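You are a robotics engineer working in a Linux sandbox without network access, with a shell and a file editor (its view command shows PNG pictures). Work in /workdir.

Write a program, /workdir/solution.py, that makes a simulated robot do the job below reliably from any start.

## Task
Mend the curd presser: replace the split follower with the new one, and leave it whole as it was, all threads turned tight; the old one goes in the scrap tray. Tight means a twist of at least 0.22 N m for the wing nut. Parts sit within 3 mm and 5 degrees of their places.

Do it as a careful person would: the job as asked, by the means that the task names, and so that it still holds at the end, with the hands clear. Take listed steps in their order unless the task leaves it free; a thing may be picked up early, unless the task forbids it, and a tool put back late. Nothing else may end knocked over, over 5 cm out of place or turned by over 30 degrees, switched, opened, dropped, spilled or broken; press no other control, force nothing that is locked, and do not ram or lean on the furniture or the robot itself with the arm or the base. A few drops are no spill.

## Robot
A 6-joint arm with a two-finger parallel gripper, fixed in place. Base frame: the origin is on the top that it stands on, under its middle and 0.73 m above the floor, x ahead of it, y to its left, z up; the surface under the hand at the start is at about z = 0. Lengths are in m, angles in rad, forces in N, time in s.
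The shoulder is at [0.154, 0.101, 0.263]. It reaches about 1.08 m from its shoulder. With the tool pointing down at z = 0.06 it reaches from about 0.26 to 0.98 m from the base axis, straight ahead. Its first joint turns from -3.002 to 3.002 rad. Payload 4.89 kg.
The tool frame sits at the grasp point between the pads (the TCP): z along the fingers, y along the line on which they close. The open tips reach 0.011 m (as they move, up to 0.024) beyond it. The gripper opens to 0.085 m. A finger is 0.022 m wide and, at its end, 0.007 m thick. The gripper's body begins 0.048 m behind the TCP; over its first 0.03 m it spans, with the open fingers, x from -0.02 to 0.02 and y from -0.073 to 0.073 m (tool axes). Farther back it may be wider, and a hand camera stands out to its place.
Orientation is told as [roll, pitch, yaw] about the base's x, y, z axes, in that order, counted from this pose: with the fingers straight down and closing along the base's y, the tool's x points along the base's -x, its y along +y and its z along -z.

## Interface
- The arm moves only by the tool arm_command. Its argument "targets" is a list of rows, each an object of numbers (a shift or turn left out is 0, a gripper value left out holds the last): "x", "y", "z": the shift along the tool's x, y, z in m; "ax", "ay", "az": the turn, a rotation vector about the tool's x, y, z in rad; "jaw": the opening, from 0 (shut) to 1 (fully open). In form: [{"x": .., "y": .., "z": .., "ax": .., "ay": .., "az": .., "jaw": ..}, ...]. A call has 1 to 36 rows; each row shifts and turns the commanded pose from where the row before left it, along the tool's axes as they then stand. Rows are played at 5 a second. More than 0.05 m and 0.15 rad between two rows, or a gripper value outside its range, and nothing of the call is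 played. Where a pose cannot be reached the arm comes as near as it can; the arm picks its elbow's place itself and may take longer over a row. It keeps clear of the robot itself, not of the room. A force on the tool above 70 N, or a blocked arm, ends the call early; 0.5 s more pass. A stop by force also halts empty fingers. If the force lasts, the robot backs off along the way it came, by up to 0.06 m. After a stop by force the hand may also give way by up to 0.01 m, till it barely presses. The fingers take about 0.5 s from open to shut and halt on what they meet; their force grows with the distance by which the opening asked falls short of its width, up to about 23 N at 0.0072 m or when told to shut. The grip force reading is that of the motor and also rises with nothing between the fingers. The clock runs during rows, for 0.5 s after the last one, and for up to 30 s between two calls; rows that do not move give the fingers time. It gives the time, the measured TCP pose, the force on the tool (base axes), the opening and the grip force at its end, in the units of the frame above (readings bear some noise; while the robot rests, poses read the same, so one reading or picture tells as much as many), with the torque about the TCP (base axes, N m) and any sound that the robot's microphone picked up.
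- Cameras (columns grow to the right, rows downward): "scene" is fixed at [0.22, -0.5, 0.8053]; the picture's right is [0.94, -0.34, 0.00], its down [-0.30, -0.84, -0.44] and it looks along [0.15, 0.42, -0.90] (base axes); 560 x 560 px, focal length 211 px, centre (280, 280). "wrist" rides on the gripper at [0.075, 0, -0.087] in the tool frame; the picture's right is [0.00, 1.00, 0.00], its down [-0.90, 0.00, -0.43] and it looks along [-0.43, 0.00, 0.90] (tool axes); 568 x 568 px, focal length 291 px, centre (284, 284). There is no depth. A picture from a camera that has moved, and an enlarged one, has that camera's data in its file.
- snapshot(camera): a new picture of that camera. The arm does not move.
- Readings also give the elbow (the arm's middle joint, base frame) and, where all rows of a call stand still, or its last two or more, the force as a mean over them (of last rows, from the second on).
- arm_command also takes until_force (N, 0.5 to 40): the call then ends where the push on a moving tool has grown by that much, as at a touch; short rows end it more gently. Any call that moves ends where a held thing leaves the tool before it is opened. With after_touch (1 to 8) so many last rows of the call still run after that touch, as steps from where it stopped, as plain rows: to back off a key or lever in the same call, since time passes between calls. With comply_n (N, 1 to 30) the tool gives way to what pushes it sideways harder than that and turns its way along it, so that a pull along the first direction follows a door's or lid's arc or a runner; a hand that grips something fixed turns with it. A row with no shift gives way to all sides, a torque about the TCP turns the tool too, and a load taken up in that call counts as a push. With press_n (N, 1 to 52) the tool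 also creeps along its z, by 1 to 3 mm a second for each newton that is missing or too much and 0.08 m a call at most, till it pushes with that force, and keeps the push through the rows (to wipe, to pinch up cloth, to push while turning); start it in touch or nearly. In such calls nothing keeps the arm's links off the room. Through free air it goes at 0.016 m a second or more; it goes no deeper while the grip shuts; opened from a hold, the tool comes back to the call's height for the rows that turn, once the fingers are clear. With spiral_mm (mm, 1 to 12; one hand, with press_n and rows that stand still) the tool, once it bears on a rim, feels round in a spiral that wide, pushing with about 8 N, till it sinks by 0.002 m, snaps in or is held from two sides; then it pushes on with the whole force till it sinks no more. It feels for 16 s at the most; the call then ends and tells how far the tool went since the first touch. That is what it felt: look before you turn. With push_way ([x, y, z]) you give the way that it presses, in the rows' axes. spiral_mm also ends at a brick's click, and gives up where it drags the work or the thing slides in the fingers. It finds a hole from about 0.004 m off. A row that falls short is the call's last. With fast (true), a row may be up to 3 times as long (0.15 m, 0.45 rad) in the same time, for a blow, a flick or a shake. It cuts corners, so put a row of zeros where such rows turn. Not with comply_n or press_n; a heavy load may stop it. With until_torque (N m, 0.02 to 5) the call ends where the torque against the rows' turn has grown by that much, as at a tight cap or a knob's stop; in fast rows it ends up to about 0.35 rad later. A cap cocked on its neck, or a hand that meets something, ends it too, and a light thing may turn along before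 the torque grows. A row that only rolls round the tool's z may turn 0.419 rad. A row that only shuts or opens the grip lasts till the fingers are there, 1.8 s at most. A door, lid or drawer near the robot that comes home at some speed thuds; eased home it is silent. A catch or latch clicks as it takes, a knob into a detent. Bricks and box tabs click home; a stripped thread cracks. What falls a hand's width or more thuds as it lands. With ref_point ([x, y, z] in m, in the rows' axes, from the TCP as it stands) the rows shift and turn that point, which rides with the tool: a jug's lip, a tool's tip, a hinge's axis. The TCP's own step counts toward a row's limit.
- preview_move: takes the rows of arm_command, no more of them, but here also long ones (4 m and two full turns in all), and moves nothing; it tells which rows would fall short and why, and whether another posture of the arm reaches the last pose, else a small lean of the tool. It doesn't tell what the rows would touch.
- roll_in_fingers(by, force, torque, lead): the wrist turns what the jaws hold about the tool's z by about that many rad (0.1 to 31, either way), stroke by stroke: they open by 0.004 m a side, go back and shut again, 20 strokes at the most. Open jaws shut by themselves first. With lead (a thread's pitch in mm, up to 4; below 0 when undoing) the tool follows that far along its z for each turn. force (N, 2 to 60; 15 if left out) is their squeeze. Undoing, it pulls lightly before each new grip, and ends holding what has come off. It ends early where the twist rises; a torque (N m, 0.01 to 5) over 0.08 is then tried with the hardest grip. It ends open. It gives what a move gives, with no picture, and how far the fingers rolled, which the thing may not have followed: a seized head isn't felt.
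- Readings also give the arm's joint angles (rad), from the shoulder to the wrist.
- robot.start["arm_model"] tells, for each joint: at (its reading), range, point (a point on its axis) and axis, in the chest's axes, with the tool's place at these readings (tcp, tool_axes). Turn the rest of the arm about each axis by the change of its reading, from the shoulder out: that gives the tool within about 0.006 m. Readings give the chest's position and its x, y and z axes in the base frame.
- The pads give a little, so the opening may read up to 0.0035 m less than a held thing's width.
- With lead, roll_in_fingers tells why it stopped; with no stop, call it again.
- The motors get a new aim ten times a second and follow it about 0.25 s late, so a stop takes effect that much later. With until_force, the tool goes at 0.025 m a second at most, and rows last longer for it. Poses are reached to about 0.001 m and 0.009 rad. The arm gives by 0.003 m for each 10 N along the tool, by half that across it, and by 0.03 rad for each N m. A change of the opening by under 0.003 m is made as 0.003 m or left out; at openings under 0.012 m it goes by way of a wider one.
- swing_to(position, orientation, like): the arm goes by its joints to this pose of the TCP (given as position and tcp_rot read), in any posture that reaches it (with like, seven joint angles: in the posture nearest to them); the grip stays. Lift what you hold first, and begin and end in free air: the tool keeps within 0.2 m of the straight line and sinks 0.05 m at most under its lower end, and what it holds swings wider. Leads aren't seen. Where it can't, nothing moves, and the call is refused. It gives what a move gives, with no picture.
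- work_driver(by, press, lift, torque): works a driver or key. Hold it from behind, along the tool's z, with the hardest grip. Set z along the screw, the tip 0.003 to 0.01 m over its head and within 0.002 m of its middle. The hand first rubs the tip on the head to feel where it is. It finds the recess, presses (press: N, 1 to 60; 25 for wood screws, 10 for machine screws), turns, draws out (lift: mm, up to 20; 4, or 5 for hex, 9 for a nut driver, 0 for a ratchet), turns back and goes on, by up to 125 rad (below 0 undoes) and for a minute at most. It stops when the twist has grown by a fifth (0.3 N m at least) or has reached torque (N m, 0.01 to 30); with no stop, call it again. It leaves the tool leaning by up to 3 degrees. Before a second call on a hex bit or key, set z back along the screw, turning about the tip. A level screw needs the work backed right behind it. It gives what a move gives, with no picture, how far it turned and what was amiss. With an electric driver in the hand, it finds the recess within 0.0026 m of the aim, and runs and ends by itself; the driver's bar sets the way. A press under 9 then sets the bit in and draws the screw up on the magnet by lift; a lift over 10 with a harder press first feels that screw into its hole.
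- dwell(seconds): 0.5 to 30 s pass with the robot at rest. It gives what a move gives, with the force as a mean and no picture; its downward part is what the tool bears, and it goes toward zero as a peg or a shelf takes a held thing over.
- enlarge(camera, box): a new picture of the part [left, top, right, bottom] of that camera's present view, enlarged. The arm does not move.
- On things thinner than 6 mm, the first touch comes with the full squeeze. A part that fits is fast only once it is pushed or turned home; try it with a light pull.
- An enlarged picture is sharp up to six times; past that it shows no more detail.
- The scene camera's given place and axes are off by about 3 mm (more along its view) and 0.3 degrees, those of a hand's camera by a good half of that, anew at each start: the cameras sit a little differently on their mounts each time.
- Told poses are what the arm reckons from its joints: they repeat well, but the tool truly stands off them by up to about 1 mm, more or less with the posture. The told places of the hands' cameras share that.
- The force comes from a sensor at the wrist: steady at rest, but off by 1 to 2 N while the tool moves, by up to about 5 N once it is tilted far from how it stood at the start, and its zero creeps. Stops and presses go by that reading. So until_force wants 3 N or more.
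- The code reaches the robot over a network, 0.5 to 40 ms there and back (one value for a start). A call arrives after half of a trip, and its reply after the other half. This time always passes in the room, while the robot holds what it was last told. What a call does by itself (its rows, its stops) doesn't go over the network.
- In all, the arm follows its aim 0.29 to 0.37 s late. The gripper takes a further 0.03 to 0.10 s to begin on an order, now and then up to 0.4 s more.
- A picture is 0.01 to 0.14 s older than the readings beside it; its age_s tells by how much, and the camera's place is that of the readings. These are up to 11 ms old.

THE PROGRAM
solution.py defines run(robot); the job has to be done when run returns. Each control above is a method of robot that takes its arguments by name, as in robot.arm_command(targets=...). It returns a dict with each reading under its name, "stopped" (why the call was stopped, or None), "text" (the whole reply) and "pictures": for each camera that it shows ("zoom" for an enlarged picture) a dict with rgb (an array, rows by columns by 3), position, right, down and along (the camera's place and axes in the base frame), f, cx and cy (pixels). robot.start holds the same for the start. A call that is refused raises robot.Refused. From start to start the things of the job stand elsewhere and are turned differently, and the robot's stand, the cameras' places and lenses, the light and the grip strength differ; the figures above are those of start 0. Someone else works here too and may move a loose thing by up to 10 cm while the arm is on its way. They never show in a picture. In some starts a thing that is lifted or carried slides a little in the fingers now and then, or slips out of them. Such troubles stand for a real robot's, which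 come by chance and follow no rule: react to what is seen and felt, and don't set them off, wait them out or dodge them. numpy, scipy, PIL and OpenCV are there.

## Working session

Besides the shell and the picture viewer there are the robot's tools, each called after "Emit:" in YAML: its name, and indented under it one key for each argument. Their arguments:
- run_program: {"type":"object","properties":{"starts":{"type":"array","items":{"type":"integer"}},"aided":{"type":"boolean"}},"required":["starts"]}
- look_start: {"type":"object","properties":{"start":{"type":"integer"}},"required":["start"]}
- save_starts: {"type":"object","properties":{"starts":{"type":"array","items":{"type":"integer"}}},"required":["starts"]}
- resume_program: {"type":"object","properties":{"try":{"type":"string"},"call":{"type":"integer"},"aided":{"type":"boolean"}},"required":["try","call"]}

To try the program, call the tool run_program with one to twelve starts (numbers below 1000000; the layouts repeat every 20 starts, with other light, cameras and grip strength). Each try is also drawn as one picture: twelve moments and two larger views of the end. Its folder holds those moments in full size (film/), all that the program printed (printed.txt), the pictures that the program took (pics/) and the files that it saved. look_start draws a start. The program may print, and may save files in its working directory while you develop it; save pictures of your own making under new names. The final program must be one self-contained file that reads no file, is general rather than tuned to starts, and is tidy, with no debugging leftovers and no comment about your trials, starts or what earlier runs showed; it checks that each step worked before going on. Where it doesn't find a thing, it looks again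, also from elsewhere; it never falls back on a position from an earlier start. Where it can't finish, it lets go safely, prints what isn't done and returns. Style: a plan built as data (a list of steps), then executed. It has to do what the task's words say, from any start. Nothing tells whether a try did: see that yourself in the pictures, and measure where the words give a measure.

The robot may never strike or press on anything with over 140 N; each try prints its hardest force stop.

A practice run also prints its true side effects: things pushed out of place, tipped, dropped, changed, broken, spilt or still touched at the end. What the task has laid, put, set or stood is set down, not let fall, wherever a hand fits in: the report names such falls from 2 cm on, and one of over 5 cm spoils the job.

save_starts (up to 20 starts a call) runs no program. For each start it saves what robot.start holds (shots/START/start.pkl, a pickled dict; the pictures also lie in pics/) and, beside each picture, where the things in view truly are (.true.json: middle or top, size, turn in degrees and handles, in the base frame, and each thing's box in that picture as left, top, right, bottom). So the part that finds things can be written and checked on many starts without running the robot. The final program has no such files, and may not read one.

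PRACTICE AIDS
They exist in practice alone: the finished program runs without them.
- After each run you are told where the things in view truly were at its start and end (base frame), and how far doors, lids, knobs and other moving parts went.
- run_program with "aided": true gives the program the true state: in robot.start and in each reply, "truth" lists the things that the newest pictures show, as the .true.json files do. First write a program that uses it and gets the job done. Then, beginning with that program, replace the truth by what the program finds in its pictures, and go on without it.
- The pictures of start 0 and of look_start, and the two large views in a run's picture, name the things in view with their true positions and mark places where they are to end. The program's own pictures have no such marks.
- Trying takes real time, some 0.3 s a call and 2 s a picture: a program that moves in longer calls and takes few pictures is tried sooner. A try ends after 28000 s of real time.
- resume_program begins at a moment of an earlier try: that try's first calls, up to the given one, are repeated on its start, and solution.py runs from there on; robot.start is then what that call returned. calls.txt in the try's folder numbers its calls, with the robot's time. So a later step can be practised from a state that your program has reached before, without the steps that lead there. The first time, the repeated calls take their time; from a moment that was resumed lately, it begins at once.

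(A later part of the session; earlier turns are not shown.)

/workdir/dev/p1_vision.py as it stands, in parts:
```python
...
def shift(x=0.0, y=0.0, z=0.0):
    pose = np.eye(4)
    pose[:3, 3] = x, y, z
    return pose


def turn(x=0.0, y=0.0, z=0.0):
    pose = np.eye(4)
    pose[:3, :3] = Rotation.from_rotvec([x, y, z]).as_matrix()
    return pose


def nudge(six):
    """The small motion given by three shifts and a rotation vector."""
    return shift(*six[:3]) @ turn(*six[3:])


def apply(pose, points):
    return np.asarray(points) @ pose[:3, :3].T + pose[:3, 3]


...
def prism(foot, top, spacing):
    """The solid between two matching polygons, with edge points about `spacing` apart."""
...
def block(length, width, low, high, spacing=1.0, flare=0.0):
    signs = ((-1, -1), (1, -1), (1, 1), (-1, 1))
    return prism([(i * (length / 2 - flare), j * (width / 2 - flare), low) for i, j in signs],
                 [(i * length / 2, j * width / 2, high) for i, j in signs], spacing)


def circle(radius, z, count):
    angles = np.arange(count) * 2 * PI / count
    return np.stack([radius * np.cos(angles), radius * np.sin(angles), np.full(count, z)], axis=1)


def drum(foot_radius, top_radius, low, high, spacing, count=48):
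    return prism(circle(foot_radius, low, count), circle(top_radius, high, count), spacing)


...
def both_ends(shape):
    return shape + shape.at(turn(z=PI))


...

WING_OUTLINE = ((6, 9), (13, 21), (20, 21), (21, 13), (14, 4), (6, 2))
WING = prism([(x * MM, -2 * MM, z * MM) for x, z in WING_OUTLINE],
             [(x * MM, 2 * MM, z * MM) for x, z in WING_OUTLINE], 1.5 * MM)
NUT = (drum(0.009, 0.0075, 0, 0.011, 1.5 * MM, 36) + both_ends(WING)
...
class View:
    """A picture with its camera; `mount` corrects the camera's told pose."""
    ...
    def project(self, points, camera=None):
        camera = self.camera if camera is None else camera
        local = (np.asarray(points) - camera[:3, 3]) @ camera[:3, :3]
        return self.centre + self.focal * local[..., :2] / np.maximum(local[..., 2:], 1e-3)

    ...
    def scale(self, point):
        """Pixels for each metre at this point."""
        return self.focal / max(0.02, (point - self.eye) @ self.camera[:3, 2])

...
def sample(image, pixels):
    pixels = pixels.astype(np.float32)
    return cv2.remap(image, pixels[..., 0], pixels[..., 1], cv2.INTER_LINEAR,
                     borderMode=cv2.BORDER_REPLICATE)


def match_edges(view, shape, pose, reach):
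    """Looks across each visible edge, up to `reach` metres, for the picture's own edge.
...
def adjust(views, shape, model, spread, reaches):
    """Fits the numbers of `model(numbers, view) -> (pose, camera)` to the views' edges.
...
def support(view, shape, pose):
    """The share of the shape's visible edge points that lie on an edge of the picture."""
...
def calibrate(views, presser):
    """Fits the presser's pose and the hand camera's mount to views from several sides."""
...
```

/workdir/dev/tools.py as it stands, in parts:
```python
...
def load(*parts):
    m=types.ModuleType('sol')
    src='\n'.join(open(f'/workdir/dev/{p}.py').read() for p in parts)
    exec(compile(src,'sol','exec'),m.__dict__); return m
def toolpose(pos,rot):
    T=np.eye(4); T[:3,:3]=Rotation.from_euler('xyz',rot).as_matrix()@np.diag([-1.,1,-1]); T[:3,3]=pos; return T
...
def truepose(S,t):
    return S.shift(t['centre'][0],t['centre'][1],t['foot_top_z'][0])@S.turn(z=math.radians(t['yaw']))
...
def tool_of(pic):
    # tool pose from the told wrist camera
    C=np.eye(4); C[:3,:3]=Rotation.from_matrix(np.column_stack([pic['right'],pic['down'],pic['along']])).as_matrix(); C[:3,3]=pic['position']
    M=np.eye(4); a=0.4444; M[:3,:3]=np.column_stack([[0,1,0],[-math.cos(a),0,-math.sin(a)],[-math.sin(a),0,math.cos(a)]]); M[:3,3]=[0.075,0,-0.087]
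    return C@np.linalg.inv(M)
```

```bash
cd /workdir/dev; cat > t_off.py <<'EOF'
from tools import *
S=load('p1_vision')
for st in [5,0,2,6,13]:
    L=pickle.load(open(f'/workdir/runs/009_start{st}/views.pkl','rb'))
    Rr=np.array([Rotation.from_matrix(tool_of(e['pic'])[:3,:3]@toolpose(e['pos'],e['rot'])[:3,:3].T).as_rotvec()*1e3 for e in L])
    print(st,'base rot',Rr.mean(0),Rr.std(0))
    T={t['name']:t for t in L[0]['truth']}
    P=truepose(S,T['cross bar']); P[2,3]=0
    off=np.mean([(tool_of(e['pic'])-toolpose(e['pos'],e['rot']))[:3,3] for e in L],0)
    for mode in ('picture','reading'):
        V=[]
        for e in L:
            if e['tag']!='cal': continue
            v=S.View(e['pic'],toolpose(e['pos'],e['rot']),e['gap'])
            if mode=='reading': v.told=v.tool@np.linalg.inv(tool_of(e['pic']))@v.told
            V.append(v)
        def model(n,view): return P@S.nudge([n[0],n[1],0,n[9],n[10],n[2]]), view.told@S.nudge(n[3:9])
        for tl in (1e-6,0.004):
            n=S.adjust(V,S.PRESSER,model,[.01,.01,.05]+[.002]*3+[.004]*3+[tl]*2,[.008,.006,.004,.003,.002,.001,.001])
            Q=model(n,V[0])[0]
            print('  ',mode,'err@bar',(S.apply(Q,[0,0,.16])-S.apply(P,[0,0,.16]))*1e3,'yaw',round(n[2]*1e3,1),'tilt',n[9:]*1e3,'mount',n[3:6]*1e3,n[6:9]*1e3,[round(S.support(v,S.PRESSER,Q),2) for v in V])
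EOF
python3 t_off.py
```

```text
5 base rot [ 2.45 -0.79  0.07] [0.6  0.74 0.65]
   picture err@bar [-0.83  1.65 -0.  ] yaw -0.7 tilt [0. 0.] mount [0.23 0.16 0.49] [-2.71  2.06  0.84] [0.86, 0.87, 0.88, 0.89]
   picture err@bar [-0.85  1.44 -0.  ] yaw -1.5 tilt [0.38 4.06] mount [0.3  0.18 0.55] [-2.59  1.7   1.4 ] [0.87, 0.87, 0.88, 0.9]
   reading err@bar [-0.92  0.23 -0.  ] yaw -0.2 tilt [-0.  0.] mount [0.28 0.4  0.46] [-2.35  1.95  0.24] [0.87, 0.87, 0.88, 0.89]
   reading err@bar [-0.9   0.12 -0.  ] yaw -0.3 tilt [-0.67  2.38] mount [0.36 0.33 0.46] [-2.68  1.6   0.2 ] [0.88, 0.88, 0.89, 0.9]
0 base rot [ 1.52 -0.32 -0.25] [0.75 0.72 0.47]
   picture err@bar [-0.09 -0.79 -0.  ] yaw -1.8 tilt [0. 0.] mount [-0.36  0.81  1.19] [-2.47  0.64  1.73] [0.86, 0.82, 0.79, 0.82]
   picture err@bar [-0.22 -0.84 -0.  ] yaw -0.7 tilt [4.65 1.17] mount [-0.45  0.4   1.24] [-4.4   1.21  1.21] [0.85, 0.85, 0.8, 0.83]
   reading err@bar [ 0.33 -0.85 -0.  ] yaw -1.2 tilt [ 0. -0.] mount [-0.58  0.63  1.01] [-3.49  1.29  1.73] [0.83, 0.85, 0.78, 0.84]
   reading err@bar [ 0.21 -0.8  -0.  ] yaw -0.6 tilt [ 5.03 -0.81] mount [-0.52  0.38  1.01] [-4.66  1.27  1.49] [0.84, 0.83, 0.81, 0.83]
2 base rot [ 0.86 -1.73  0.61] [0.57 0.28 0.49]
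   picture err@bar [ 1.18  0.56 -0.  ] yaw -3.2 tilt [0. 0.] mount [-1.53 -0.17 -1.75] [-6.46 -1.34  1.08] [0.73, 0.67, 0.71, 0.68]
   picture err@bar [ 1.    0.47 -0.  ] yaw -0.9 tilt [2.38 1.36] mount [-1.13 -0.24 -1.74] [-6.65 -2.7   0.26] [0.74, 0.67, 0.7, 0.65]
   reading err@bar [ 0.14  0.07 -0.  ] yaw -2.7 tilt [-0. -0.] mount [-1.55 -0.31 -1.91] [-6.79 -1.52  0.83] [0.73, 0.66, 0.71, 0.67]
   reading err@bar [ 0.1   0.07 -0.  ] yaw -2.1 tilt [0.31 0.02] mount [-1.41 -0.33 -1.88] [-6.81 -2.03  0.62] [0.73, 0.66, 0.71, 0.66]
6 base rot [-0.55  1.31  0.38] [0.77 0.77 0.43]
   picture err@bar [-0.22  0.48 -0.  ] yaw 0.7 tilt [0. 0.] mount [-1.11 -0.15  1.59] [ 0.76 -1.74  0.8 ] [0.83, 0.86, 0.87, 0.82]
   picture err@bar [-0.12  0.48 -0.  ] yaw 0.5 tilt [-0.18  2.04] mount [-1.11 -0.11  1.61] [ 0.99 -1.75  0.98] [0.83, 0.87, 0.86, 0.81]
   reading err@bar [-0.2  -0.16  0.  ] yaw -0.1 tilt [-0.  0.] mount [-1.35 -0.08  1.54] [ 0.48 -0.66  1.35] [0.83, 0.86, 0.87, 0.81]
   reading err@bar [-0.16 -0.15 -0.  ] yaw -0.2 tilt [-0.4   0.91] mount [-1.34 -0.09  1.54] [ 0.44 -0.69  1.43] [0.84, 0.87, 0.87, 0.81]
13 base rot [-1.82 -1.76 -0.93] [0.84 0.23 0.38]
   picture err@bar [-0.39  0.18 -0.  ] yaw -3.0 tilt [ 0. -0.] mount [-1.15  0.24 -3.92] [-1.69  1.64  2.03] [0.85, 0.86, 0.85, 0.84]
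   picture err@bar [-0.46  0.29 -0.  ] yaw -2.8 tilt [ 1.91 -2.27] mount [-1.15  0.3  -3.95] [-1.5   1.7   1.89] [0.84, 0.88, 0.85, 0.83]
   reading err@bar [0.03 0.26 0.  ] yaw -0.9 tilt [0. 0.] mount [-1.37  0.32 -4.04] [-1.5   2.48  1.3 ] [0.84, 0.88, 0.87, 0.84]
   reading err@bar [ 0.01  0.26 -0.  ] yaw -0.8 tilt [0.63 0.05] mount [-1.38  0.34 -4.04] [-1.42  2.55  1.21] [0.84, 0.88, 0.87, 0.84]
```

```bash
cd /workdir/dev; cat > t_dims.py <<'EOF'
from tools import *
from scipy.spatial import cKDTree
S=load('p1_vision'); MM=1e-3
def mkview(e,M):
    v=S.View(e['pic'],toolpose(e['pos'],e['rot']),e['gap']); v.told=v.tool@NOM; v.camera=v.told@M; return v
a=0.4444; NOM=np.eye(4); NOM[:3,:3]=np.column_stack([[0,1,0],[-math.cos(a),0,-math.sin(a)],[-math.sin(a),0,math.cos(a)]]); NOM[:3,3]=[0.075,0,-0.087]
def fitdims(make,d0,sig,obs,reaches):
    # obs: list of (views, pose, spread6, mountspread6)
    d=np.array(list(d0.values()),float); sig=np.array(sig,float); keys=list(d0); nd=len(d); d00=d.copy()
    X=[np.zeros(12) for o in obs]
    for reach in reaches:
        sh=make(**dict(zip(keys,d*MM))); tree=cKDTree(sh.edges[:,0]+1e-3*sh.edges[:,1]); D=[]
        for k in range(nd):
            s2=make(**dict(zip(keys,(d+np.eye(nd)[k]*1e-3)*MM)))
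            D.append((s2.edges[:,0]-sh.edges[:,0])/1e-3 if len(s2.edges)==len(sh.edges) else 0*sh.edges[:,0])
        tree=cKDTree(sh.edges[:,0]); rows=[];ms=[];ws=[];sl=[]; N=nd+12*len(obs)
        for j,(views,P,sp,msp) in enumerate(obs):
            sp=np.r_[sp,msp]
            for v in views:
                base=getattr(v,'base',None)
                if base is None: base=v.base=v.camera.copy()
                mod=lambda x:(P@S.nudge(x[:6]*sp[:6]),base@S.nudge(x[6:]*sp[6:]))
                pose,v.camera=mod(X[j]); pts,ac,fo,w=S.match_edges(v,sh,pose,reach)
                if not len(pts): continue
                idx=tree.query(pts)[1]; f=lambda p,x:((v.project(S.apply(mod(x)[0],p),mod(x)[1])-fo)*ac).sum(1)
                m=f(pts,X[j]); J=np.zeros((len(m),N))
                for k in range(nd): J[:,k]=(f(pts+D[k][idx]*0.01*sig[k],X[j])-m)/0.01
                for k in range(12): J[:,nd+12*j+k]=(f(pts,X[j]+0.01*np.eye(12)[k])-m)/0.01
                rows.append(J);ms.append(m);ws.append(w);sl.append(np.full(len(m),max(.6,.4*reach*v.scale(pose[:3,3]))))
        J=np.vstack(rows);m,w,s=map(np.concatenate,(ms,ws,sl)); x=np.r_[(d-d00)/sig,np.concatenate(X)]; st=np.zeros(N)
        for _ in range(6):
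            t=w/(s**2+(m+J@st)**2); st=-np.linalg.solve(J.T*t@J+np.eye(N),J.T*t@m+x)
        d+=st[:nd]*sig
        for j in range(len(obs)): X[j]=X[j]+st[nd+12*j:nd+12*j+12]
    print({k:round(float(x),2) for k,x in zip(keys,d)},'inliers',round(float(np.mean(np.abs(m)<np.maximum(1.2,s))),2))
    return X
runs={}
for st in [5,0,2,6,13]:
    L=pickle.load(open(f'/workdir/runs/009_start{st}/views.pkl','rb')); T={t['name']:t for t in L[0]['truth']}
    P=truepose(S,T['cross bar']); P[2,3]=0
    Q,M=S.calibrate([mkview(e,np.eye(4)) for e in L if e['tag']=='cal'],P); runs[st]=(L,T,Q,M)
if __name__=='__main__':
    z=[1e-7]*6
    def presser(L,W,H,ro,ri,mt,bl,bw,bt):
        return (S.block(L,W,0,H,5*MM)+S.both_ends(S.STUD.at(S.shift(.085)))+S.drum(ro,ro,.024,mt,6*MM,64)+S.rim(ri,mt,64)
             +S.block(bl,bw,.138,bt,4*MM)+S.both_ends(S.NUT.at(S.shift(.085,0,.156))))
    fitdims(presser,dict(L=230.1,W=150.1,H=20,ro=55,ri=52,mt=99,bl=216.1,bw=36,bt=156),[3,3,3,1,1,.01,1,1,.01],
      [([mkview(e,M) for e in L if e['tag'] in('cal','high','nutA','nutB')],Q,[.001,.001,1e-7,1e-7,1e-7,.003],[.002]*3+[.003]*3) for L,T,Q,M in runs.values()],[.003,.002,.002,.001,.001,.001])
    def nut(r0,r1,h,bore,t,x1,x2,x3,z3,x4,z4,top,st,sr):
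        O=((.006,.009),(x1,top),(x2,top),(x3,z3),(x4,z4),(.006,.002))
        W=S.prism([(x,-t,z) for x,z in O],[(x,t,z) for x,z in O],1.5*MM)
        return S.drum(r0,r1,0,h,1.5*MM,36)+S.both_ends(W)+S.rim(bore,h,24)+S.drum(.004,.004,.011,st-.003,.008,20)+S.drum(.0033,sr,st-.003,st,.003,20)
    obs=[([mkview(e,M)],Q@S.shift(.085*(1 if e['tag']=='nutB' else -1),0,.156),[.001,.001,.001,1e-7,1e-7,.01],z) for L,T,Q,M in runs.values() for e in L if e['tag'] in('nutA','nutB','side') and e['pic']['f']>300]
    X=fitdims(nut,dict(r0=9,r1=7.5,h=11,bore=4.4,t=2,x1=13,x2=20,x3=21,z3=13,x4=14,z4=4,top=21,st=18.5,sr=3.1),[.5]*11+[.2,.5,.5],obs,[.001,.001,.0007,.0005,.0004,.0004])
    print(np.array(X)[:,:3].T)
    def fol(R,h,r,H): return S.drum(R,R,0,h,5*MM,64)+S.drum(r,r,h,H,5*MM)
    obs=[([mkview(e,M) for e in L if e['tag'] in('follower','cal','high')],truepose(S,T['new follower']),[.002,.002,.0005,1e-7,1e-7,1e-7],z) for L,T,Q,M in runs.values()]
    X=fitdims(fol,dict(R=50,h=10,r=18,H=66),[1,2,1,2],obs,[.003,.002,.0015,.001,.001]); print(np.array(X)[:,:3].T*[[2],[2],[.5]])
    def tray(L,W,H,fl): return S.block(L,W,0,H,8*MM,fl)
    obs=[([mkview(e,M) for e in L if e['tag'] in('tray','cal','high')],S.shift(*T['scrap']['top'][:2])@S.turn(z=math.radians(T['scrap']['yaw'])),[.002,.002,.0005,1e-7,1e-7,.01],z) for L,T,Q,M in runs.values()]
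    X=fitdims(tray,dict(L=170.5,W=150.5,H=30,fl=4),[3,3,1,3],obs,[.004,.003,.002,.002,.0015]); print(np.array(X)[:,:3].T*[[2],[2],[.5]])
    print([(st,(r[3][:3,3]*1e3).round(1)) for st,r in runs.items()])
EOF
python3 t_dims.py
```

```text
{'L': 230.38, 'W': 150.49, 'H': 20.55, 'ro': 55.58, 'ri': 51.42, 'mt': 99.01, 'bl': 215.72, 'bw': 35.88, 'bt': 156.0} inliers 0.82
{'r0': 8.89, 'r1': 7.52, 'h': 11.08, 'bore': 4.03, 't': 1.89, 'x1': 12.91, 'x2': 19.5, 'x3': 20.88, 'z3': 13.11, 'x4': 13.78, 'z4': 4.29, 'top': 20.92, 'st': 18.5, 'sr': 3.07} inliers 0.84
[[ 0.05 -0.1   0.58 -0.07 -0.66 -0.47 -0.88 -0.39 -0.24 -0.44 -0.38]
 [ 0.46  0.32 -0.63 -0.13 -0.11 -0.63 -0.13 -0.42 -0.15 -0.24  0.11]
 [-0.07  0.31  0.11 -0.46  0.25  0.04  0.32 -0.09  0.24 -0.05  0.32]]
{'R': 49.88, 'h': 11.96, 'r': 17.41, 'H': 64.17} inliers 0.82
[[-0.99 -0.43  0.92 -0.3  -0.26]
 [ 0.03  0.51  0.05 -0.52 -0.08]
 [ 0.59  1.29  2.75  1.38  1.43]]
{'L': 169.56, 'W': 150.85, 'H': 27.16, 'fl': 2.02} inliers 0.73
[[-1.77  0.68 -1.52 -0.61 -0.14]
 [-1.28 -0.1   3.57 -1.01 -0.5 ]
 [-0.48  0.85 -1.45  0.64  1.42]]
[(5, array([0.3, 0.4, 0.5])), (0, array([-0.6,  0.6,  1. ])), (2, array([-1.4, -0.3, -1.9])), (6, array([-1.4, -0.1,  1.5])), (13, array([-1.4,  0.3, -4. ]))]
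```

```bash
cd /workdir/dev; sed -i 's/^FOLLOWER = .*/FOLLOWER = drum(0.0499, 0.0499, 0.001, 0.0125, 5 * MM, 64) + drum(0.0176, 0.0176, 0.012, 0.0655, 5 * MM)/; s/^TRAY = .*/TRAY = block(0.170, 0.150, 0, 0.028, 8 * MM, flare=0.002)/; s/(20, 21), (21, 13), (14, 4)/(19.6, 21), (20.9, 13), (13.8, 4.2)/; s/-2 \* MM, z/-1.9 * MM, z/; s/, 2 \* MM, z/, 1.9 * MM, z/' p1_vision.py; cat > t_col.py <<'EOF'
from tools import *
S=load('p1_vision')
for s in range(20):
    d=pickle.load(open(f'/workdir/shots/{s}/start.pkl','rb')); T={t['name']:t for t in json.load(open(f'/workdir/shots/{s}/pics/000_scene.true.json'))['things']}
    v=S.View(d['pictures']['scene']); P=truepose(S,T['cross bar']); P[2,3]=0
    F=truepose(S,T['new follower']); Tr=S.shift(*T['scrap']['top'])
    g=lambda xs,ys,z:np.array([(x,y,z) for x in xs for y in ys])
    sets=dict(table=S.apply(P,g(np.linspace(-.2,.1,15),np.linspace(-.25,-.13,8),0)),bar=S.apply(P,g(np.linspace(-.05,.05,9),[-.005,0,.005],.156)),
      fol=S.apply(F,S.circle(.033,.012,20)),tray=S.apply(Tr,g(np.linspace(-.04,.04,5),np.linspace(-.04,.04,5),0)))
    out=f'{s:2d} '
    for k,p in sets.items():
        c=S.sample(v.rgb,v.project(p)[None])[0]; n=c.sum(1)+30
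        w=(c[:,0]-c[:,2])/n; r=(c[:,0]-c[:,1])/n
        out+=f'| {k} I{np.median(n-30)/3:3.0f} w{np.median(w):5.2f} r{np.median(r):5.2f} '+(f'w95 {np.percentile(w,97):5.2f}' if k=='table' else '')
    print(out)
EOF
python3 t_col.py
```

```text
 0 | table I 66 w-0.07 r-0.05 w95  0.22| bar I 83 w 0.39 r 0.22 | fol I120 w 0.27 r 0.13 | tray I 41 w 0.51 r 0.47 
 1 | table I 87 w-0.05 r-0.05 w95 -0.03| bar I 74 w 0.34 r 0.19 | fol I137 w 0.24 r 0.10 | tray I 41 w 0.54 r 0.50 
 2 | table I139 w-0.11 r-0.07 w95 -0.09| bar I108 w 0.31 r 0.17 | fol I182 w 0.18 r 0.07 | tray I 81 w 0.51 r 0.48 
 3 | table I 94 w-0.08 r-0.05 w95 -0.06| bar I 79 w 0.37 r 0.23 | fol I138 w 0.23 r 0.12 | tray I 56 w 0.56 r 0.54 
 4 | table I162 w-0.04 r-0.03 w95 -0.03| bar I151 w 0.33 r 0.15 | fol I189 w 0.19 r 0.07 | tray I 86 w 0.49 r 0.46 
 5 | table I 81 w-0.05 r-0.04 w95 -0.03| bar I 77 w 0.37 r 0.22 | fol I139 w 0.23 r 0.10 | tray I 57 w 0.52 r 0.49 
 6 | table I 79 w-0.03 r-0.03 w95 -0.01| bar I 70 w 0.39 r 0.24 | fol I125 w 0.27 r 0.13 | tray I 53 w 0.55 r 0.50 
 7 | table I108 w-0.01 r-0.02 w95  0.01| bar I 96 w 0.37 r 0.22 | fol I145 w 0.27 r 0.12 | tray I 70 w 0.50 r 0.46 
 8 | table I123 w-0.10 r-0.06 w95 -0.08| bar I106 w 0.30 r 0.16 | fol I154 w 0.20 r 0.08 | tray I 78 w 0.49 r 0.46 
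 9 | table I 91 w-0.08 r-0.06 w95 -0.07| bar I 91 w 0.29 r 0.16 | fol I137 w 0.21 r 0.09 | tray I 72 w 0.41 r 0.37 
10 | table I 96 w-0.02 r-0.02 w95 -0.00| bar I 96 w 0.36 r 0.22 | fol I146 w 0.27 r 0.13 | tray I 71 w 0.52 r 0.48 
11 | table I104 w-0.08 r-0.06 w95 -0.06| bar I 80 w 0.35 r 0.20 | fol I147 w 0.23 r 0.11 | tray I 71 w 0.55 r 0.52 
12 | table I 84 w-0.10 r-0.06 w95 -0.08| bar I 77 w 0.33 r 0.19 | fol I125 w 0.24 r 0.12 | tray I 51 w 0.51 r 0.47 
13 | table I120 w-0.12 r-0.08 w95 -0.10| bar I101 w 0.29 r 0.16 | fol I171 w 0.19 r 0.07 | tray I 74 w 0.45 r 0.42 
14 | table I120 w-0.05 r-0.04 w95 -0.03| bar I107 w 0.39 r 0.23 | fol I183 w 0.25 r 0.11 | tray I 60 w 0.53 r 0.49 
15 | table I 94 w-0.10 r-0.06 w95 -0.09| bar I 88 w 0.29 r 0.17 | fol I137 w 0.19 r 0.08 | tray I 63 w 0.43 r 0.42 
16 | table I 88 w-0.10 r-0.07 w95 -0.08| bar I 81 w 0.31 r 0.17 | fol I121 w 0.22 r 0.09 | tray I 55 w 0.47 r 0.44 
17 | table I101 w-0.07 r-0.05 w95 -0.05| bar I 95 w 0.35 r 0.20 | fol I141 w 0.24 r 0.10 | tray I 70 w 0.52 r 0.48 
18 | table I116 w-0.07 r-0.04 w95 -0.06| bar I110 w 0.30 r 0.18 | fol I166 w 0.20 r 0.08 | tray I 64 w 0.27 r 0.26 
19 | table I106 w-0.05 r-0.05 w95 -0.03| bar I 92 w 0.36 r 0.21 | fol I162 w 0.22 r 0.09 | tray I 64 w 0.57 r 0.53 
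```

```bash
cd /workdir; ls -la . dev runs | head -100; cat dev/p1_vision.py
```

```text
.:
total 32
drwxr-xr-x  7 agent agent 4096 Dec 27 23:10 .
drwxr-xr-x 22 root  root  4096 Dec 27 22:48 ..
drwxr-xr-x  2 agent agent 4096 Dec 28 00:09 dev
drwxr-xr-x  2 agent agent 4096 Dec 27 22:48 pics
drwxr-xr-x 18 agent agent 4096 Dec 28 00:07 runs
drwxr-xr-x 22 agent agent 4096 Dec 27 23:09 shots
-rw-r--r--  1 agent agent 3536 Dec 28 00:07 solution.py
drwxr-xr-x  3 agent agent 4096 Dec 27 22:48 start0

dev:
total 60
drwxr-xr-x 2 agent agent  4096 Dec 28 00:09 .
drwxr-xr-x 7 agent agent  4096 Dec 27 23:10 ..
-rw-r--r-- 1 agent agent  2877 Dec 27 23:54 base.py
-rw-r--r-- 1 agent agent   642 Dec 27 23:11 mont.py
-rw-r--r-- 1 agent agent 14021 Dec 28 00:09 p1_vision.py
-rw-r--r-- 1 agent agent  1519 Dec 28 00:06 t_cal.py
-rw-r--r-- 1 agent agent   744 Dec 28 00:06 t_cal2.py
-rw-r--r-- 1 agent agent  1018 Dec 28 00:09 t_col.py
-rw-r--r-- 1 agent agent  4820 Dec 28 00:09 t_dims.py
-rw-r--r-- 1 agent agent  1262 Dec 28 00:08 t_off.py
-rw-r--r-- 1 agent agent  2110 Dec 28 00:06 tools.py

runs:
total 72
drwxr-xr-x 18 agent agent 4096 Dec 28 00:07 .
drwxr-xr-x  7 agent agent 4096 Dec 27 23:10 ..
drwxr-xr-x  3 agent agent 4096 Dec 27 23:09 002_start1
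drwxr-xr-x  4 agent agent 4096 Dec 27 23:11 003_start5
drwxr-xr-x  4 agent agent 4096 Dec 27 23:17 004_start5
drwxr-xr-x  4 agent agent 4096 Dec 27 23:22 005_start5
drwxr-xr-x  4 agent agent 4096 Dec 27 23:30 006_start5
drwxr-xr-x  4 agent agent 4096 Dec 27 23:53 007_start5
drwxr-xr-x  4 agent agent 4096 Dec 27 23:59 008_start5
drwxr-xr-x  4 agent agent 4096 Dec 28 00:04 009_start0
drwxr-xr-x  4 agent agent 4096 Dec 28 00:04 009_start13
drwxr-xr-x  4 agent agent 4096 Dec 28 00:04 009_start17
drwxr-xr-x  4 agent agent 4096 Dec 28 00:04 009_start2
drwxr-xr-x  4 agent agent 4096 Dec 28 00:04 009_start5
drwxr-xr-x  4 agent agent 4096 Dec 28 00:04 009_start6
drwxr-xr-x  4 agent agent 4096 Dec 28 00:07 010_start15
drwxr-xr-x  4 agent agent 4096 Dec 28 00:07 010_start17
drwxr-xr-x  4 agent agent 4096 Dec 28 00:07 010_start9
"""Mend the curd presser: swap its split follower for the new one and close it up again.

Things are found by fitting their known shapes to the edges in the pictures. All poses are
4 x 4 matrices in the base frame, unless a name says otherwise; lengths are in metres.
"""
import math

import cv2
import numpy as np
from scipy.ndimage import distance_transform_edt
from scipy.spatial import ConvexHull
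from scipy.spatial.transform import Rotation

PI = math.pi
MM = 0.001
UP = np.array([0.0, 0.0, 1.0])


class Trouble(Exception):
    """A step did not work out and cannot be put right."""


# ------------------------------------------------------------------------------------ poses

def shift(x=0.0, y=0.0, z=0.0):
    pose = np.eye(4)
    pose[:3, 3] = x, y, z
    return pose


def turn(x=0.0, y=0.0, z=0.0):
    pose = np.eye(4)
    pose[:3, :3] = Rotation.from_rotvec([x, y, z]).as_matrix()
    return pose


def nudge(six):
    """The small motion given by three shifts and a rotation vector."""
    return shift(*six[:3]) @ turn(*six[3:])


def apply(pose, points):
    return np.asarray(points) @ pose[:3, :3].T + pose[:3, 3]


def inverse(pose):
    return np.linalg.inv(pose)


def heading(pose):
    return math.atan2(pose[1, 0], pose[0, 0])


def tilt(pose):
    return math.acos(min(1.0, max(-1.0, pose[2, 2])))


def wrap(angle, period=2 * PI):
    return (angle + period / 2) % period - period / 2


def apart(one, other):
    """The level distance between two poses."""
    return float(np.linalg.norm(one[:2, 3] - other[:2, 3]))


# ----------------------------------------------------------------------------------- shapes

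class Shape:
    """Convex solids, and points along their edges: place, direction and the two face normals."""

    def __init__(self, solids=(), edges=(), rounded=()):
        self.solids = list(solids)
        self.edges = np.array(edges, float).reshape(-1, 4, 3)
        self.rounded = np.array(rounded, bool)
        self.planes = [np.unique(ConvexHull(s).equations.round(7), axis=0) for s in self.solids]

    def __add__(self, other):
        return Shape(self.solids + other.solids, np.concatenate([self.edges, other.edges]),
                     np.concatenate([self.rounded, other.rounded]))

    def at(self, pose):
        edges = self.edges @ pose[:3, :3].T
        edges[:, 0] += pose[:3, 3]
        return Shape([apply(pose, s) for s in self.solids], edges, self.rounded)

    def corners(self):
        return np.concatenate(self.solids)

    def hides(self, eye, points):
        """Which of the points lie in a solid or behind one, seen from the eye."""
        hidden = np.zeros(len(points), bool)
        for planes in self.planes:
            start = planes[:, :3] @ eye + planes[:, 3] + 0.2 * MM
            end = points @ planes[:, :3].T + planes[:, 3] + 0.2 * MM
            cut = start / np.where(np.abs(start - end) < 1e-12, 1e-12, start - end)
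            enter = np.where(start > 0, cut, 0.0).max(axis=1)
            leave = np.where(end > 0, cut, 1.0).min(axis=1)
            hidden |= (enter < leave) & ~((start > 0) & (end > 0)).any(axis=1)
        return hidden

    def visible(self, eye):
        """The points and directions of the edges that show from the eye."""
        facing = np.einsum("ijk,ik->ij", self.edges[:, 2:], eye - self.edges[:, 0]) > 0
        edges = self.edges[np.where(self.rounded, facing.sum(axis=1) == 1, facing.any(axis=1))]
        edges = edges[~self.hides(eye, edges[:, 0])]
        return edges[:, 0], edges[:, 1]


def prism(foot, top, spacing):
    """The solid between two matching polygons, with edge points about `spacing` apart."""
    foot, top = np.array(foot, float), np.array(top, float)
    middle = (foot.mean(axis=0) + top.mean(axis=0)) / 2

    def normal(a, b, c):
        n = np.cross(b - a, c - a)
        return n / np.linalg.norm(n) * np.sign(n @ (a - middle))

    sides = [normal(foot[i - 1], foot[i], top[i]) for i in range(len(foot))]
    edges, rounded = [], []
    for i, side in enumerate(sides):
        for a, b, face in ((foot[i - 1], foot[i], normal(*foot[:3])),
                           (top[i - 1], top[i], normal(*top[:3])),
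                           (foot[i - 1], top[i - 1], sides[i - 1])):
            length = np.linalg.norm(b - a)
            count = max(1, round(length / spacing))
            for part in (np.arange(count) + 0.5) / count:
                edges.append([a + part * (b - a), (b - a) / length, side, face])
                rounded.append(side @ face > 0.95)
    return Shape([np.concatenate([foot, top])], edges, rounded)


def block(length, width, low, high, spacing=1.0, flare=0.0):
    signs = ((-1, -1), (1, -1), (1, 1), (-1, 1))
    return prism([(i * (length / 2 - flare), j * (width / 2 - flare), low) for i, j in signs],
                 [(i * length / 2, j * width / 2, high) for i, j in signs], spacing)


def circle(radius, z, count):
    angles = np.arange(count) * 2 * PI / count
    return np.stack([radius * np.cos(angles), radius * np.sin(angles), np.full(count, z)], axis=1)


def drum(foot_radius, top_radius, low, high, spacing, count=48):
    return prism(circle(foot_radius, low, count), circle(top_radius, high, count), spacing)


def rim(radius, z, count, facing=1):
    """The round edge of a hole in a level face."""
    edges = [[p, np.cross(UP, p) / radius, facing * UP, facing * UP]
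             for p in circle(radius, z, count)]
    return Shape([], edges, [False] * count)


def both_ends(shape):
    return shape + shape.at(turn(z=PI))


STUD_X = 0.085           # the studs stand this far from the presser's middle
STUD_TOP = 0.1745
BOARD_TOP = 0.020
MOULD_TOP = 0.099
CURD_TOP = 0.072
BAR_FOOT = 0.138
NUT_SEAT = 0.156
THREAD = 0.0075          # how far a nut travels between its seat and the thread's start
PITCH = 0.00125
TRAY_FLOOR = 0.004

WING_OUTLINE = ((6, 9), (13, 21), (19.6, 21), (20.9, 13), (13.8, 4.2), (6, 2))
WING = prism([(x * MM, -1.9 * MM, z * MM) for x, z in WING_OUTLINE],
             [(x * MM, 1.9 * MM, z * MM) for x, z in WING_OUTLINE], 1.5 * MM)
NUT = (drum(0.009, 0.0075, 0, 0.011, 1.5 * MM, 36) + both_ends(WING)
       + rim(0.0044, 0.011, 24) + rim(0.0044, 0, 24, -1))
BAR = block(0.216, 0.036, 0, 0.018, 4 * MM) + both_ends(
    (rim(0.0053, 0.018, 20) + rim(0.0053, 0, 20, -1)).at(shift(STUD_X)))
FOLLOWER = drum(0.0499, 0.0499, 0.001, 0.0125, 5 * MM, 64) + drum(0.0176, 0.0176, 0.012, 0.0655, 5 * MM)
TRAY = block(0.170, 0.150, 0, 0.028, 8 * MM, flare=0.002)
STUD = drum(0.004, 0.004, BOARD_TOP, STUD_TOP - 0.003, 8 * MM, 20) + drum(
    0.0033, 0.0031, STUD_TOP - 0.003, STUD_TOP, 3 * MM, 20)
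FRAME = (block(0.230, 0.150, 0, BOARD_TOP, 5 * MM) + both_ends(STUD.at(shift(STUD_X)))
         + drum(0.055, 0.055, 0.024, MOULD_TOP, 6 * MM, 64) + rim(0.052, MOULD_TOP, 64))
PRESSER = FRAME + BAR.at(shift(z=BAR_FOOT)) + both_ends(NUT.at(shift(STUD_X, 0, NUT_SEAT)))

FULL_GAP = 0.085


def tip_reach(gap):
    """How far the fingertips reach beyond the TCP at this opening."""
    return math.sqrt(0.057 ** 2 - (gap / 2 - 0.0052) ** 2) - 0.033


def gripper(gap):
    """Blocks, in the tool frame, that cover what the gripper hides from its camera."""
    tip = tip_reach(gap)
    finger = block(0.025, 0.017, tip - 0.045, tip + MM).at(shift(y=gap / 2 + 0.0075))
    link = block(0.040, 0.060, -0.090, tip - 0.036).at(shift(y=gap / 2 + 0.026))
    return both_ends(finger + link) + block(0.046, 0.150, -0.150, -0.046)


# --------------------------------------------------------------------------------- pictures

class View:
    """A picture with its camera; `mount` corrects the camera's told pose."""

    def __init__(self, picture, tool=None, gap=FULL_GAP, mount=np.eye(4)):
        self.rgb = np.asarray(picture["rgb"], np.float32)[..., :3]
        self.focal = picture["f"]
        self.centre = np.array([picture["cx"], picture["cy"]]) - 0.5
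        axes = np.column_stack([picture["right"], picture["down"], picture["along"]])
        self.told = shift(*picture["position"])
        self.told[:3, :3] = Rotation.from_matrix(axes).as_matrix()
        self.camera = self.told @ mount
        self.tool = tool
        self.screen = Shape() if tool is None else gripper(gap).at(tool)
        self.tone = np.log(cv2.GaussianBlur(self.rgb, (0, 0), 0.8) + 25.0)

    @property
    def eye(self):
        return self.camera[:3, 3]

    def project(self, points, camera=None):
        camera = self.camera if camera is None else camera
        local = (np.asarray(points) - camera[:3, 3]) @ camera[:3, :3]
        return self.centre + self.focal * local[..., :2] / np.maximum(local[..., 2:], 1e-3)

    def ground(self, pixel, z):
        """Where the ray through a pixel meets the height z; None if it does not."""
        ray = self.camera[:3, :3] @ np.append((np.asarray(pixel) - self.centre) / self.focal, 1)
        return self.eye + ray * (z - self.eye[2]) / ray[2] if ray[2] < -0.05 else None

    def scale(self, point):
        """Pixels for each metre at this point."""
        return self.focal / max(0.02, (point - self.eye) @ self.camera[:3, 2])

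    def shows(self, points, margin=3):
        pixels = self.project(points)
        inside = (pixels > margin) & (pixels < np.array(self.rgb.shape[1::-1]) - 1 - margin)
        return inside.all(axis=1) & ~self.screen.hides(self.eye, points)


def sample(image, pixels):
    pixels = pixels.astype(np.float32)
    return cv2.remap(image, pixels[..., 0], pixels[..., 1], cv2.INTER_LINEAR,
                     borderMode=cv2.BORDER_REPLICATE)


def match_edges(view, shape, pose, reach):
    """Looks across each visible edge, up to `reach` metres, for the picture's own edge.

    Gives the edge points (in the shape's frame), their normals in the picture, the pixels
    found and a weight, which is 0 where there was no edge to be seen.
    """
    points, directions = shape.visible(apply(inverse(pose), view.eye))
    shown = view.shows(apply(pose, points))
    points, directions = points[shown], directions[shown]
    if not len(points):
        return points, np.zeros((0, 2)), np.zeros((0, 2)), np.zeros(0)
    pixels = view.project(apply(pose, points))
    along = view.project(apply(pose, points + 1e-4 * directions)) - pixels
    along /= np.linalg.norm(along, axis=1, keepdims=True) + 1e-12
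    across = along[:, ::-1] * [1, -1]
    span = int(np.clip(reach * view.scale(pose[:3, 3]), 3, 60))
    steps = np.arange(-span - 2, span + 3)
    lines = pixels[:, None] + steps[:, None] * across[:, None]
    profile = sum(sample(view.tone, lines + k * along[:, None]) for k in (-1.5, 0, 1.5)) / 3
    slope = np.linalg.norm(profile[:, 2:] - profile[:, :-2], axis=2) / 2
    inner = slope[:, 1:-1]
    peaks = (inner >= slope[:, :-2]) & (inner > slope[:, 2:])
    nearness = np.exp(-1.5 * (steps[2:-2] / span) ** 2)
    best = np.argmax(peaks * np.sqrt(inner) * nearness, axis=1)
    rows = np.arange(len(best))
    left, peak, right = (slope[rows, best + k] for k in range(3))
    offset = best - span + np.clip(0.5 * (left - right) / (left - 2 * peak + right - 1e-9), -1, 1)
    weight = np.clip((peak - 0.02) / 0.06, 0, 1) * peaks[rows, best]
    return points, across, pixels + offset[:, None] * across, weight


def adjust(views, shape, model, spread, reaches):
    """Fits the numbers of `model(numbers, view) -> (pose, camera)` to the views' edges.

    `spread` tells how far each number may be expected from 0; `reaches` narrows the search.
    """
    spread = np.array(spread, float)
    unit = np.eye(len(spread))
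    scaled = np.zeros(len(spread))
    for reach in np.repeat(reaches, 2):
        misses, slopes, weights, slacks = [], [], [], []
        for view in views:
            pose, view.camera = model(scaled * spread, view)
            points, across, found, weight = match_edges(view, shape, pose, reach)
            tried = [model((scaled + step) * spread, view) for step in (0, *(0.01 * unit))]
            miss = np.array([((view.project(apply(there, points), camera) - found) * across).sum(1)
                             for there, camera in tried])
            misses.append(miss[0])
            slopes.append((miss[1:] - miss[0]).T / 0.01)
            weights.append(weight)
            slacks.append(np.full(len(weight), max(0.6, 0.4 * reach * view.scale(pose[:3, 3]))))
        miss, slope, weight, slack = map(np.concatenate, (misses, slopes, weights, slacks))
        step = np.zeros(len(spread))
        for _ in range(6):
            trust = weight / (slack ** 2 + (miss + slope @ step) ** 2)
            step = -np.linalg.solve(slope.T * trust @ slope + unit, slope.T * trust @ miss + scaled)
        scaled += step
    return scaled * spread


def support(view, shape, pose):
    """The share of the shape's visible edge points that lie on an edge of the picture."""
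    points, across, found, weight = match_edges(view, shape, pose, 0)
    if len(points) < 25:
        return 0.0
    miss = np.abs(((view.project(apply(pose, points)) - found) * across).sum(axis=1))
    slack = max(1.2, 0.25 * MM * view.scale(pose[:3, 3]))
    return float(np.mean(np.minimum(1, 2 * weight) * (miss < slack)))


def fit(view, shape, pose, spread, reaches, axes=np.eye(4)):
    """Refines a pose; `spread` holds its three shifts and three turns along `axes`."""
    pivot = axes.copy()
    pivot[:3, 3] = apply(pose, shape.corners().mean(axis=0))
    rest = inverse(pivot) @ pose

    def model(six, seen):
        return pivot @ nudge(six) @ rest, seen.camera

    return model(adjust([view], shape, model, spread, reaches), view)[0]


def calibrate(views, presser):
    """Fits the presser's pose and the hand camera's mount to views from several sides."""
    def model(numbers, view):
        return (presser @ shift(*numbers[:2]) @ turn(z=numbers[2]), view.told @ nudge(numbers[3:]))

    numbers = adjust(views, PRESSER, model, [0.01, 0.01, 0.05] + [0.002] * 3 + [0.004] * 3,
                     (6 * MM, 4 * MM, 3 * MM, 2 * MM, 1.5 * MM, MM))
    return model(numbers, views[0])[0], nudge(numbers[3:])
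```

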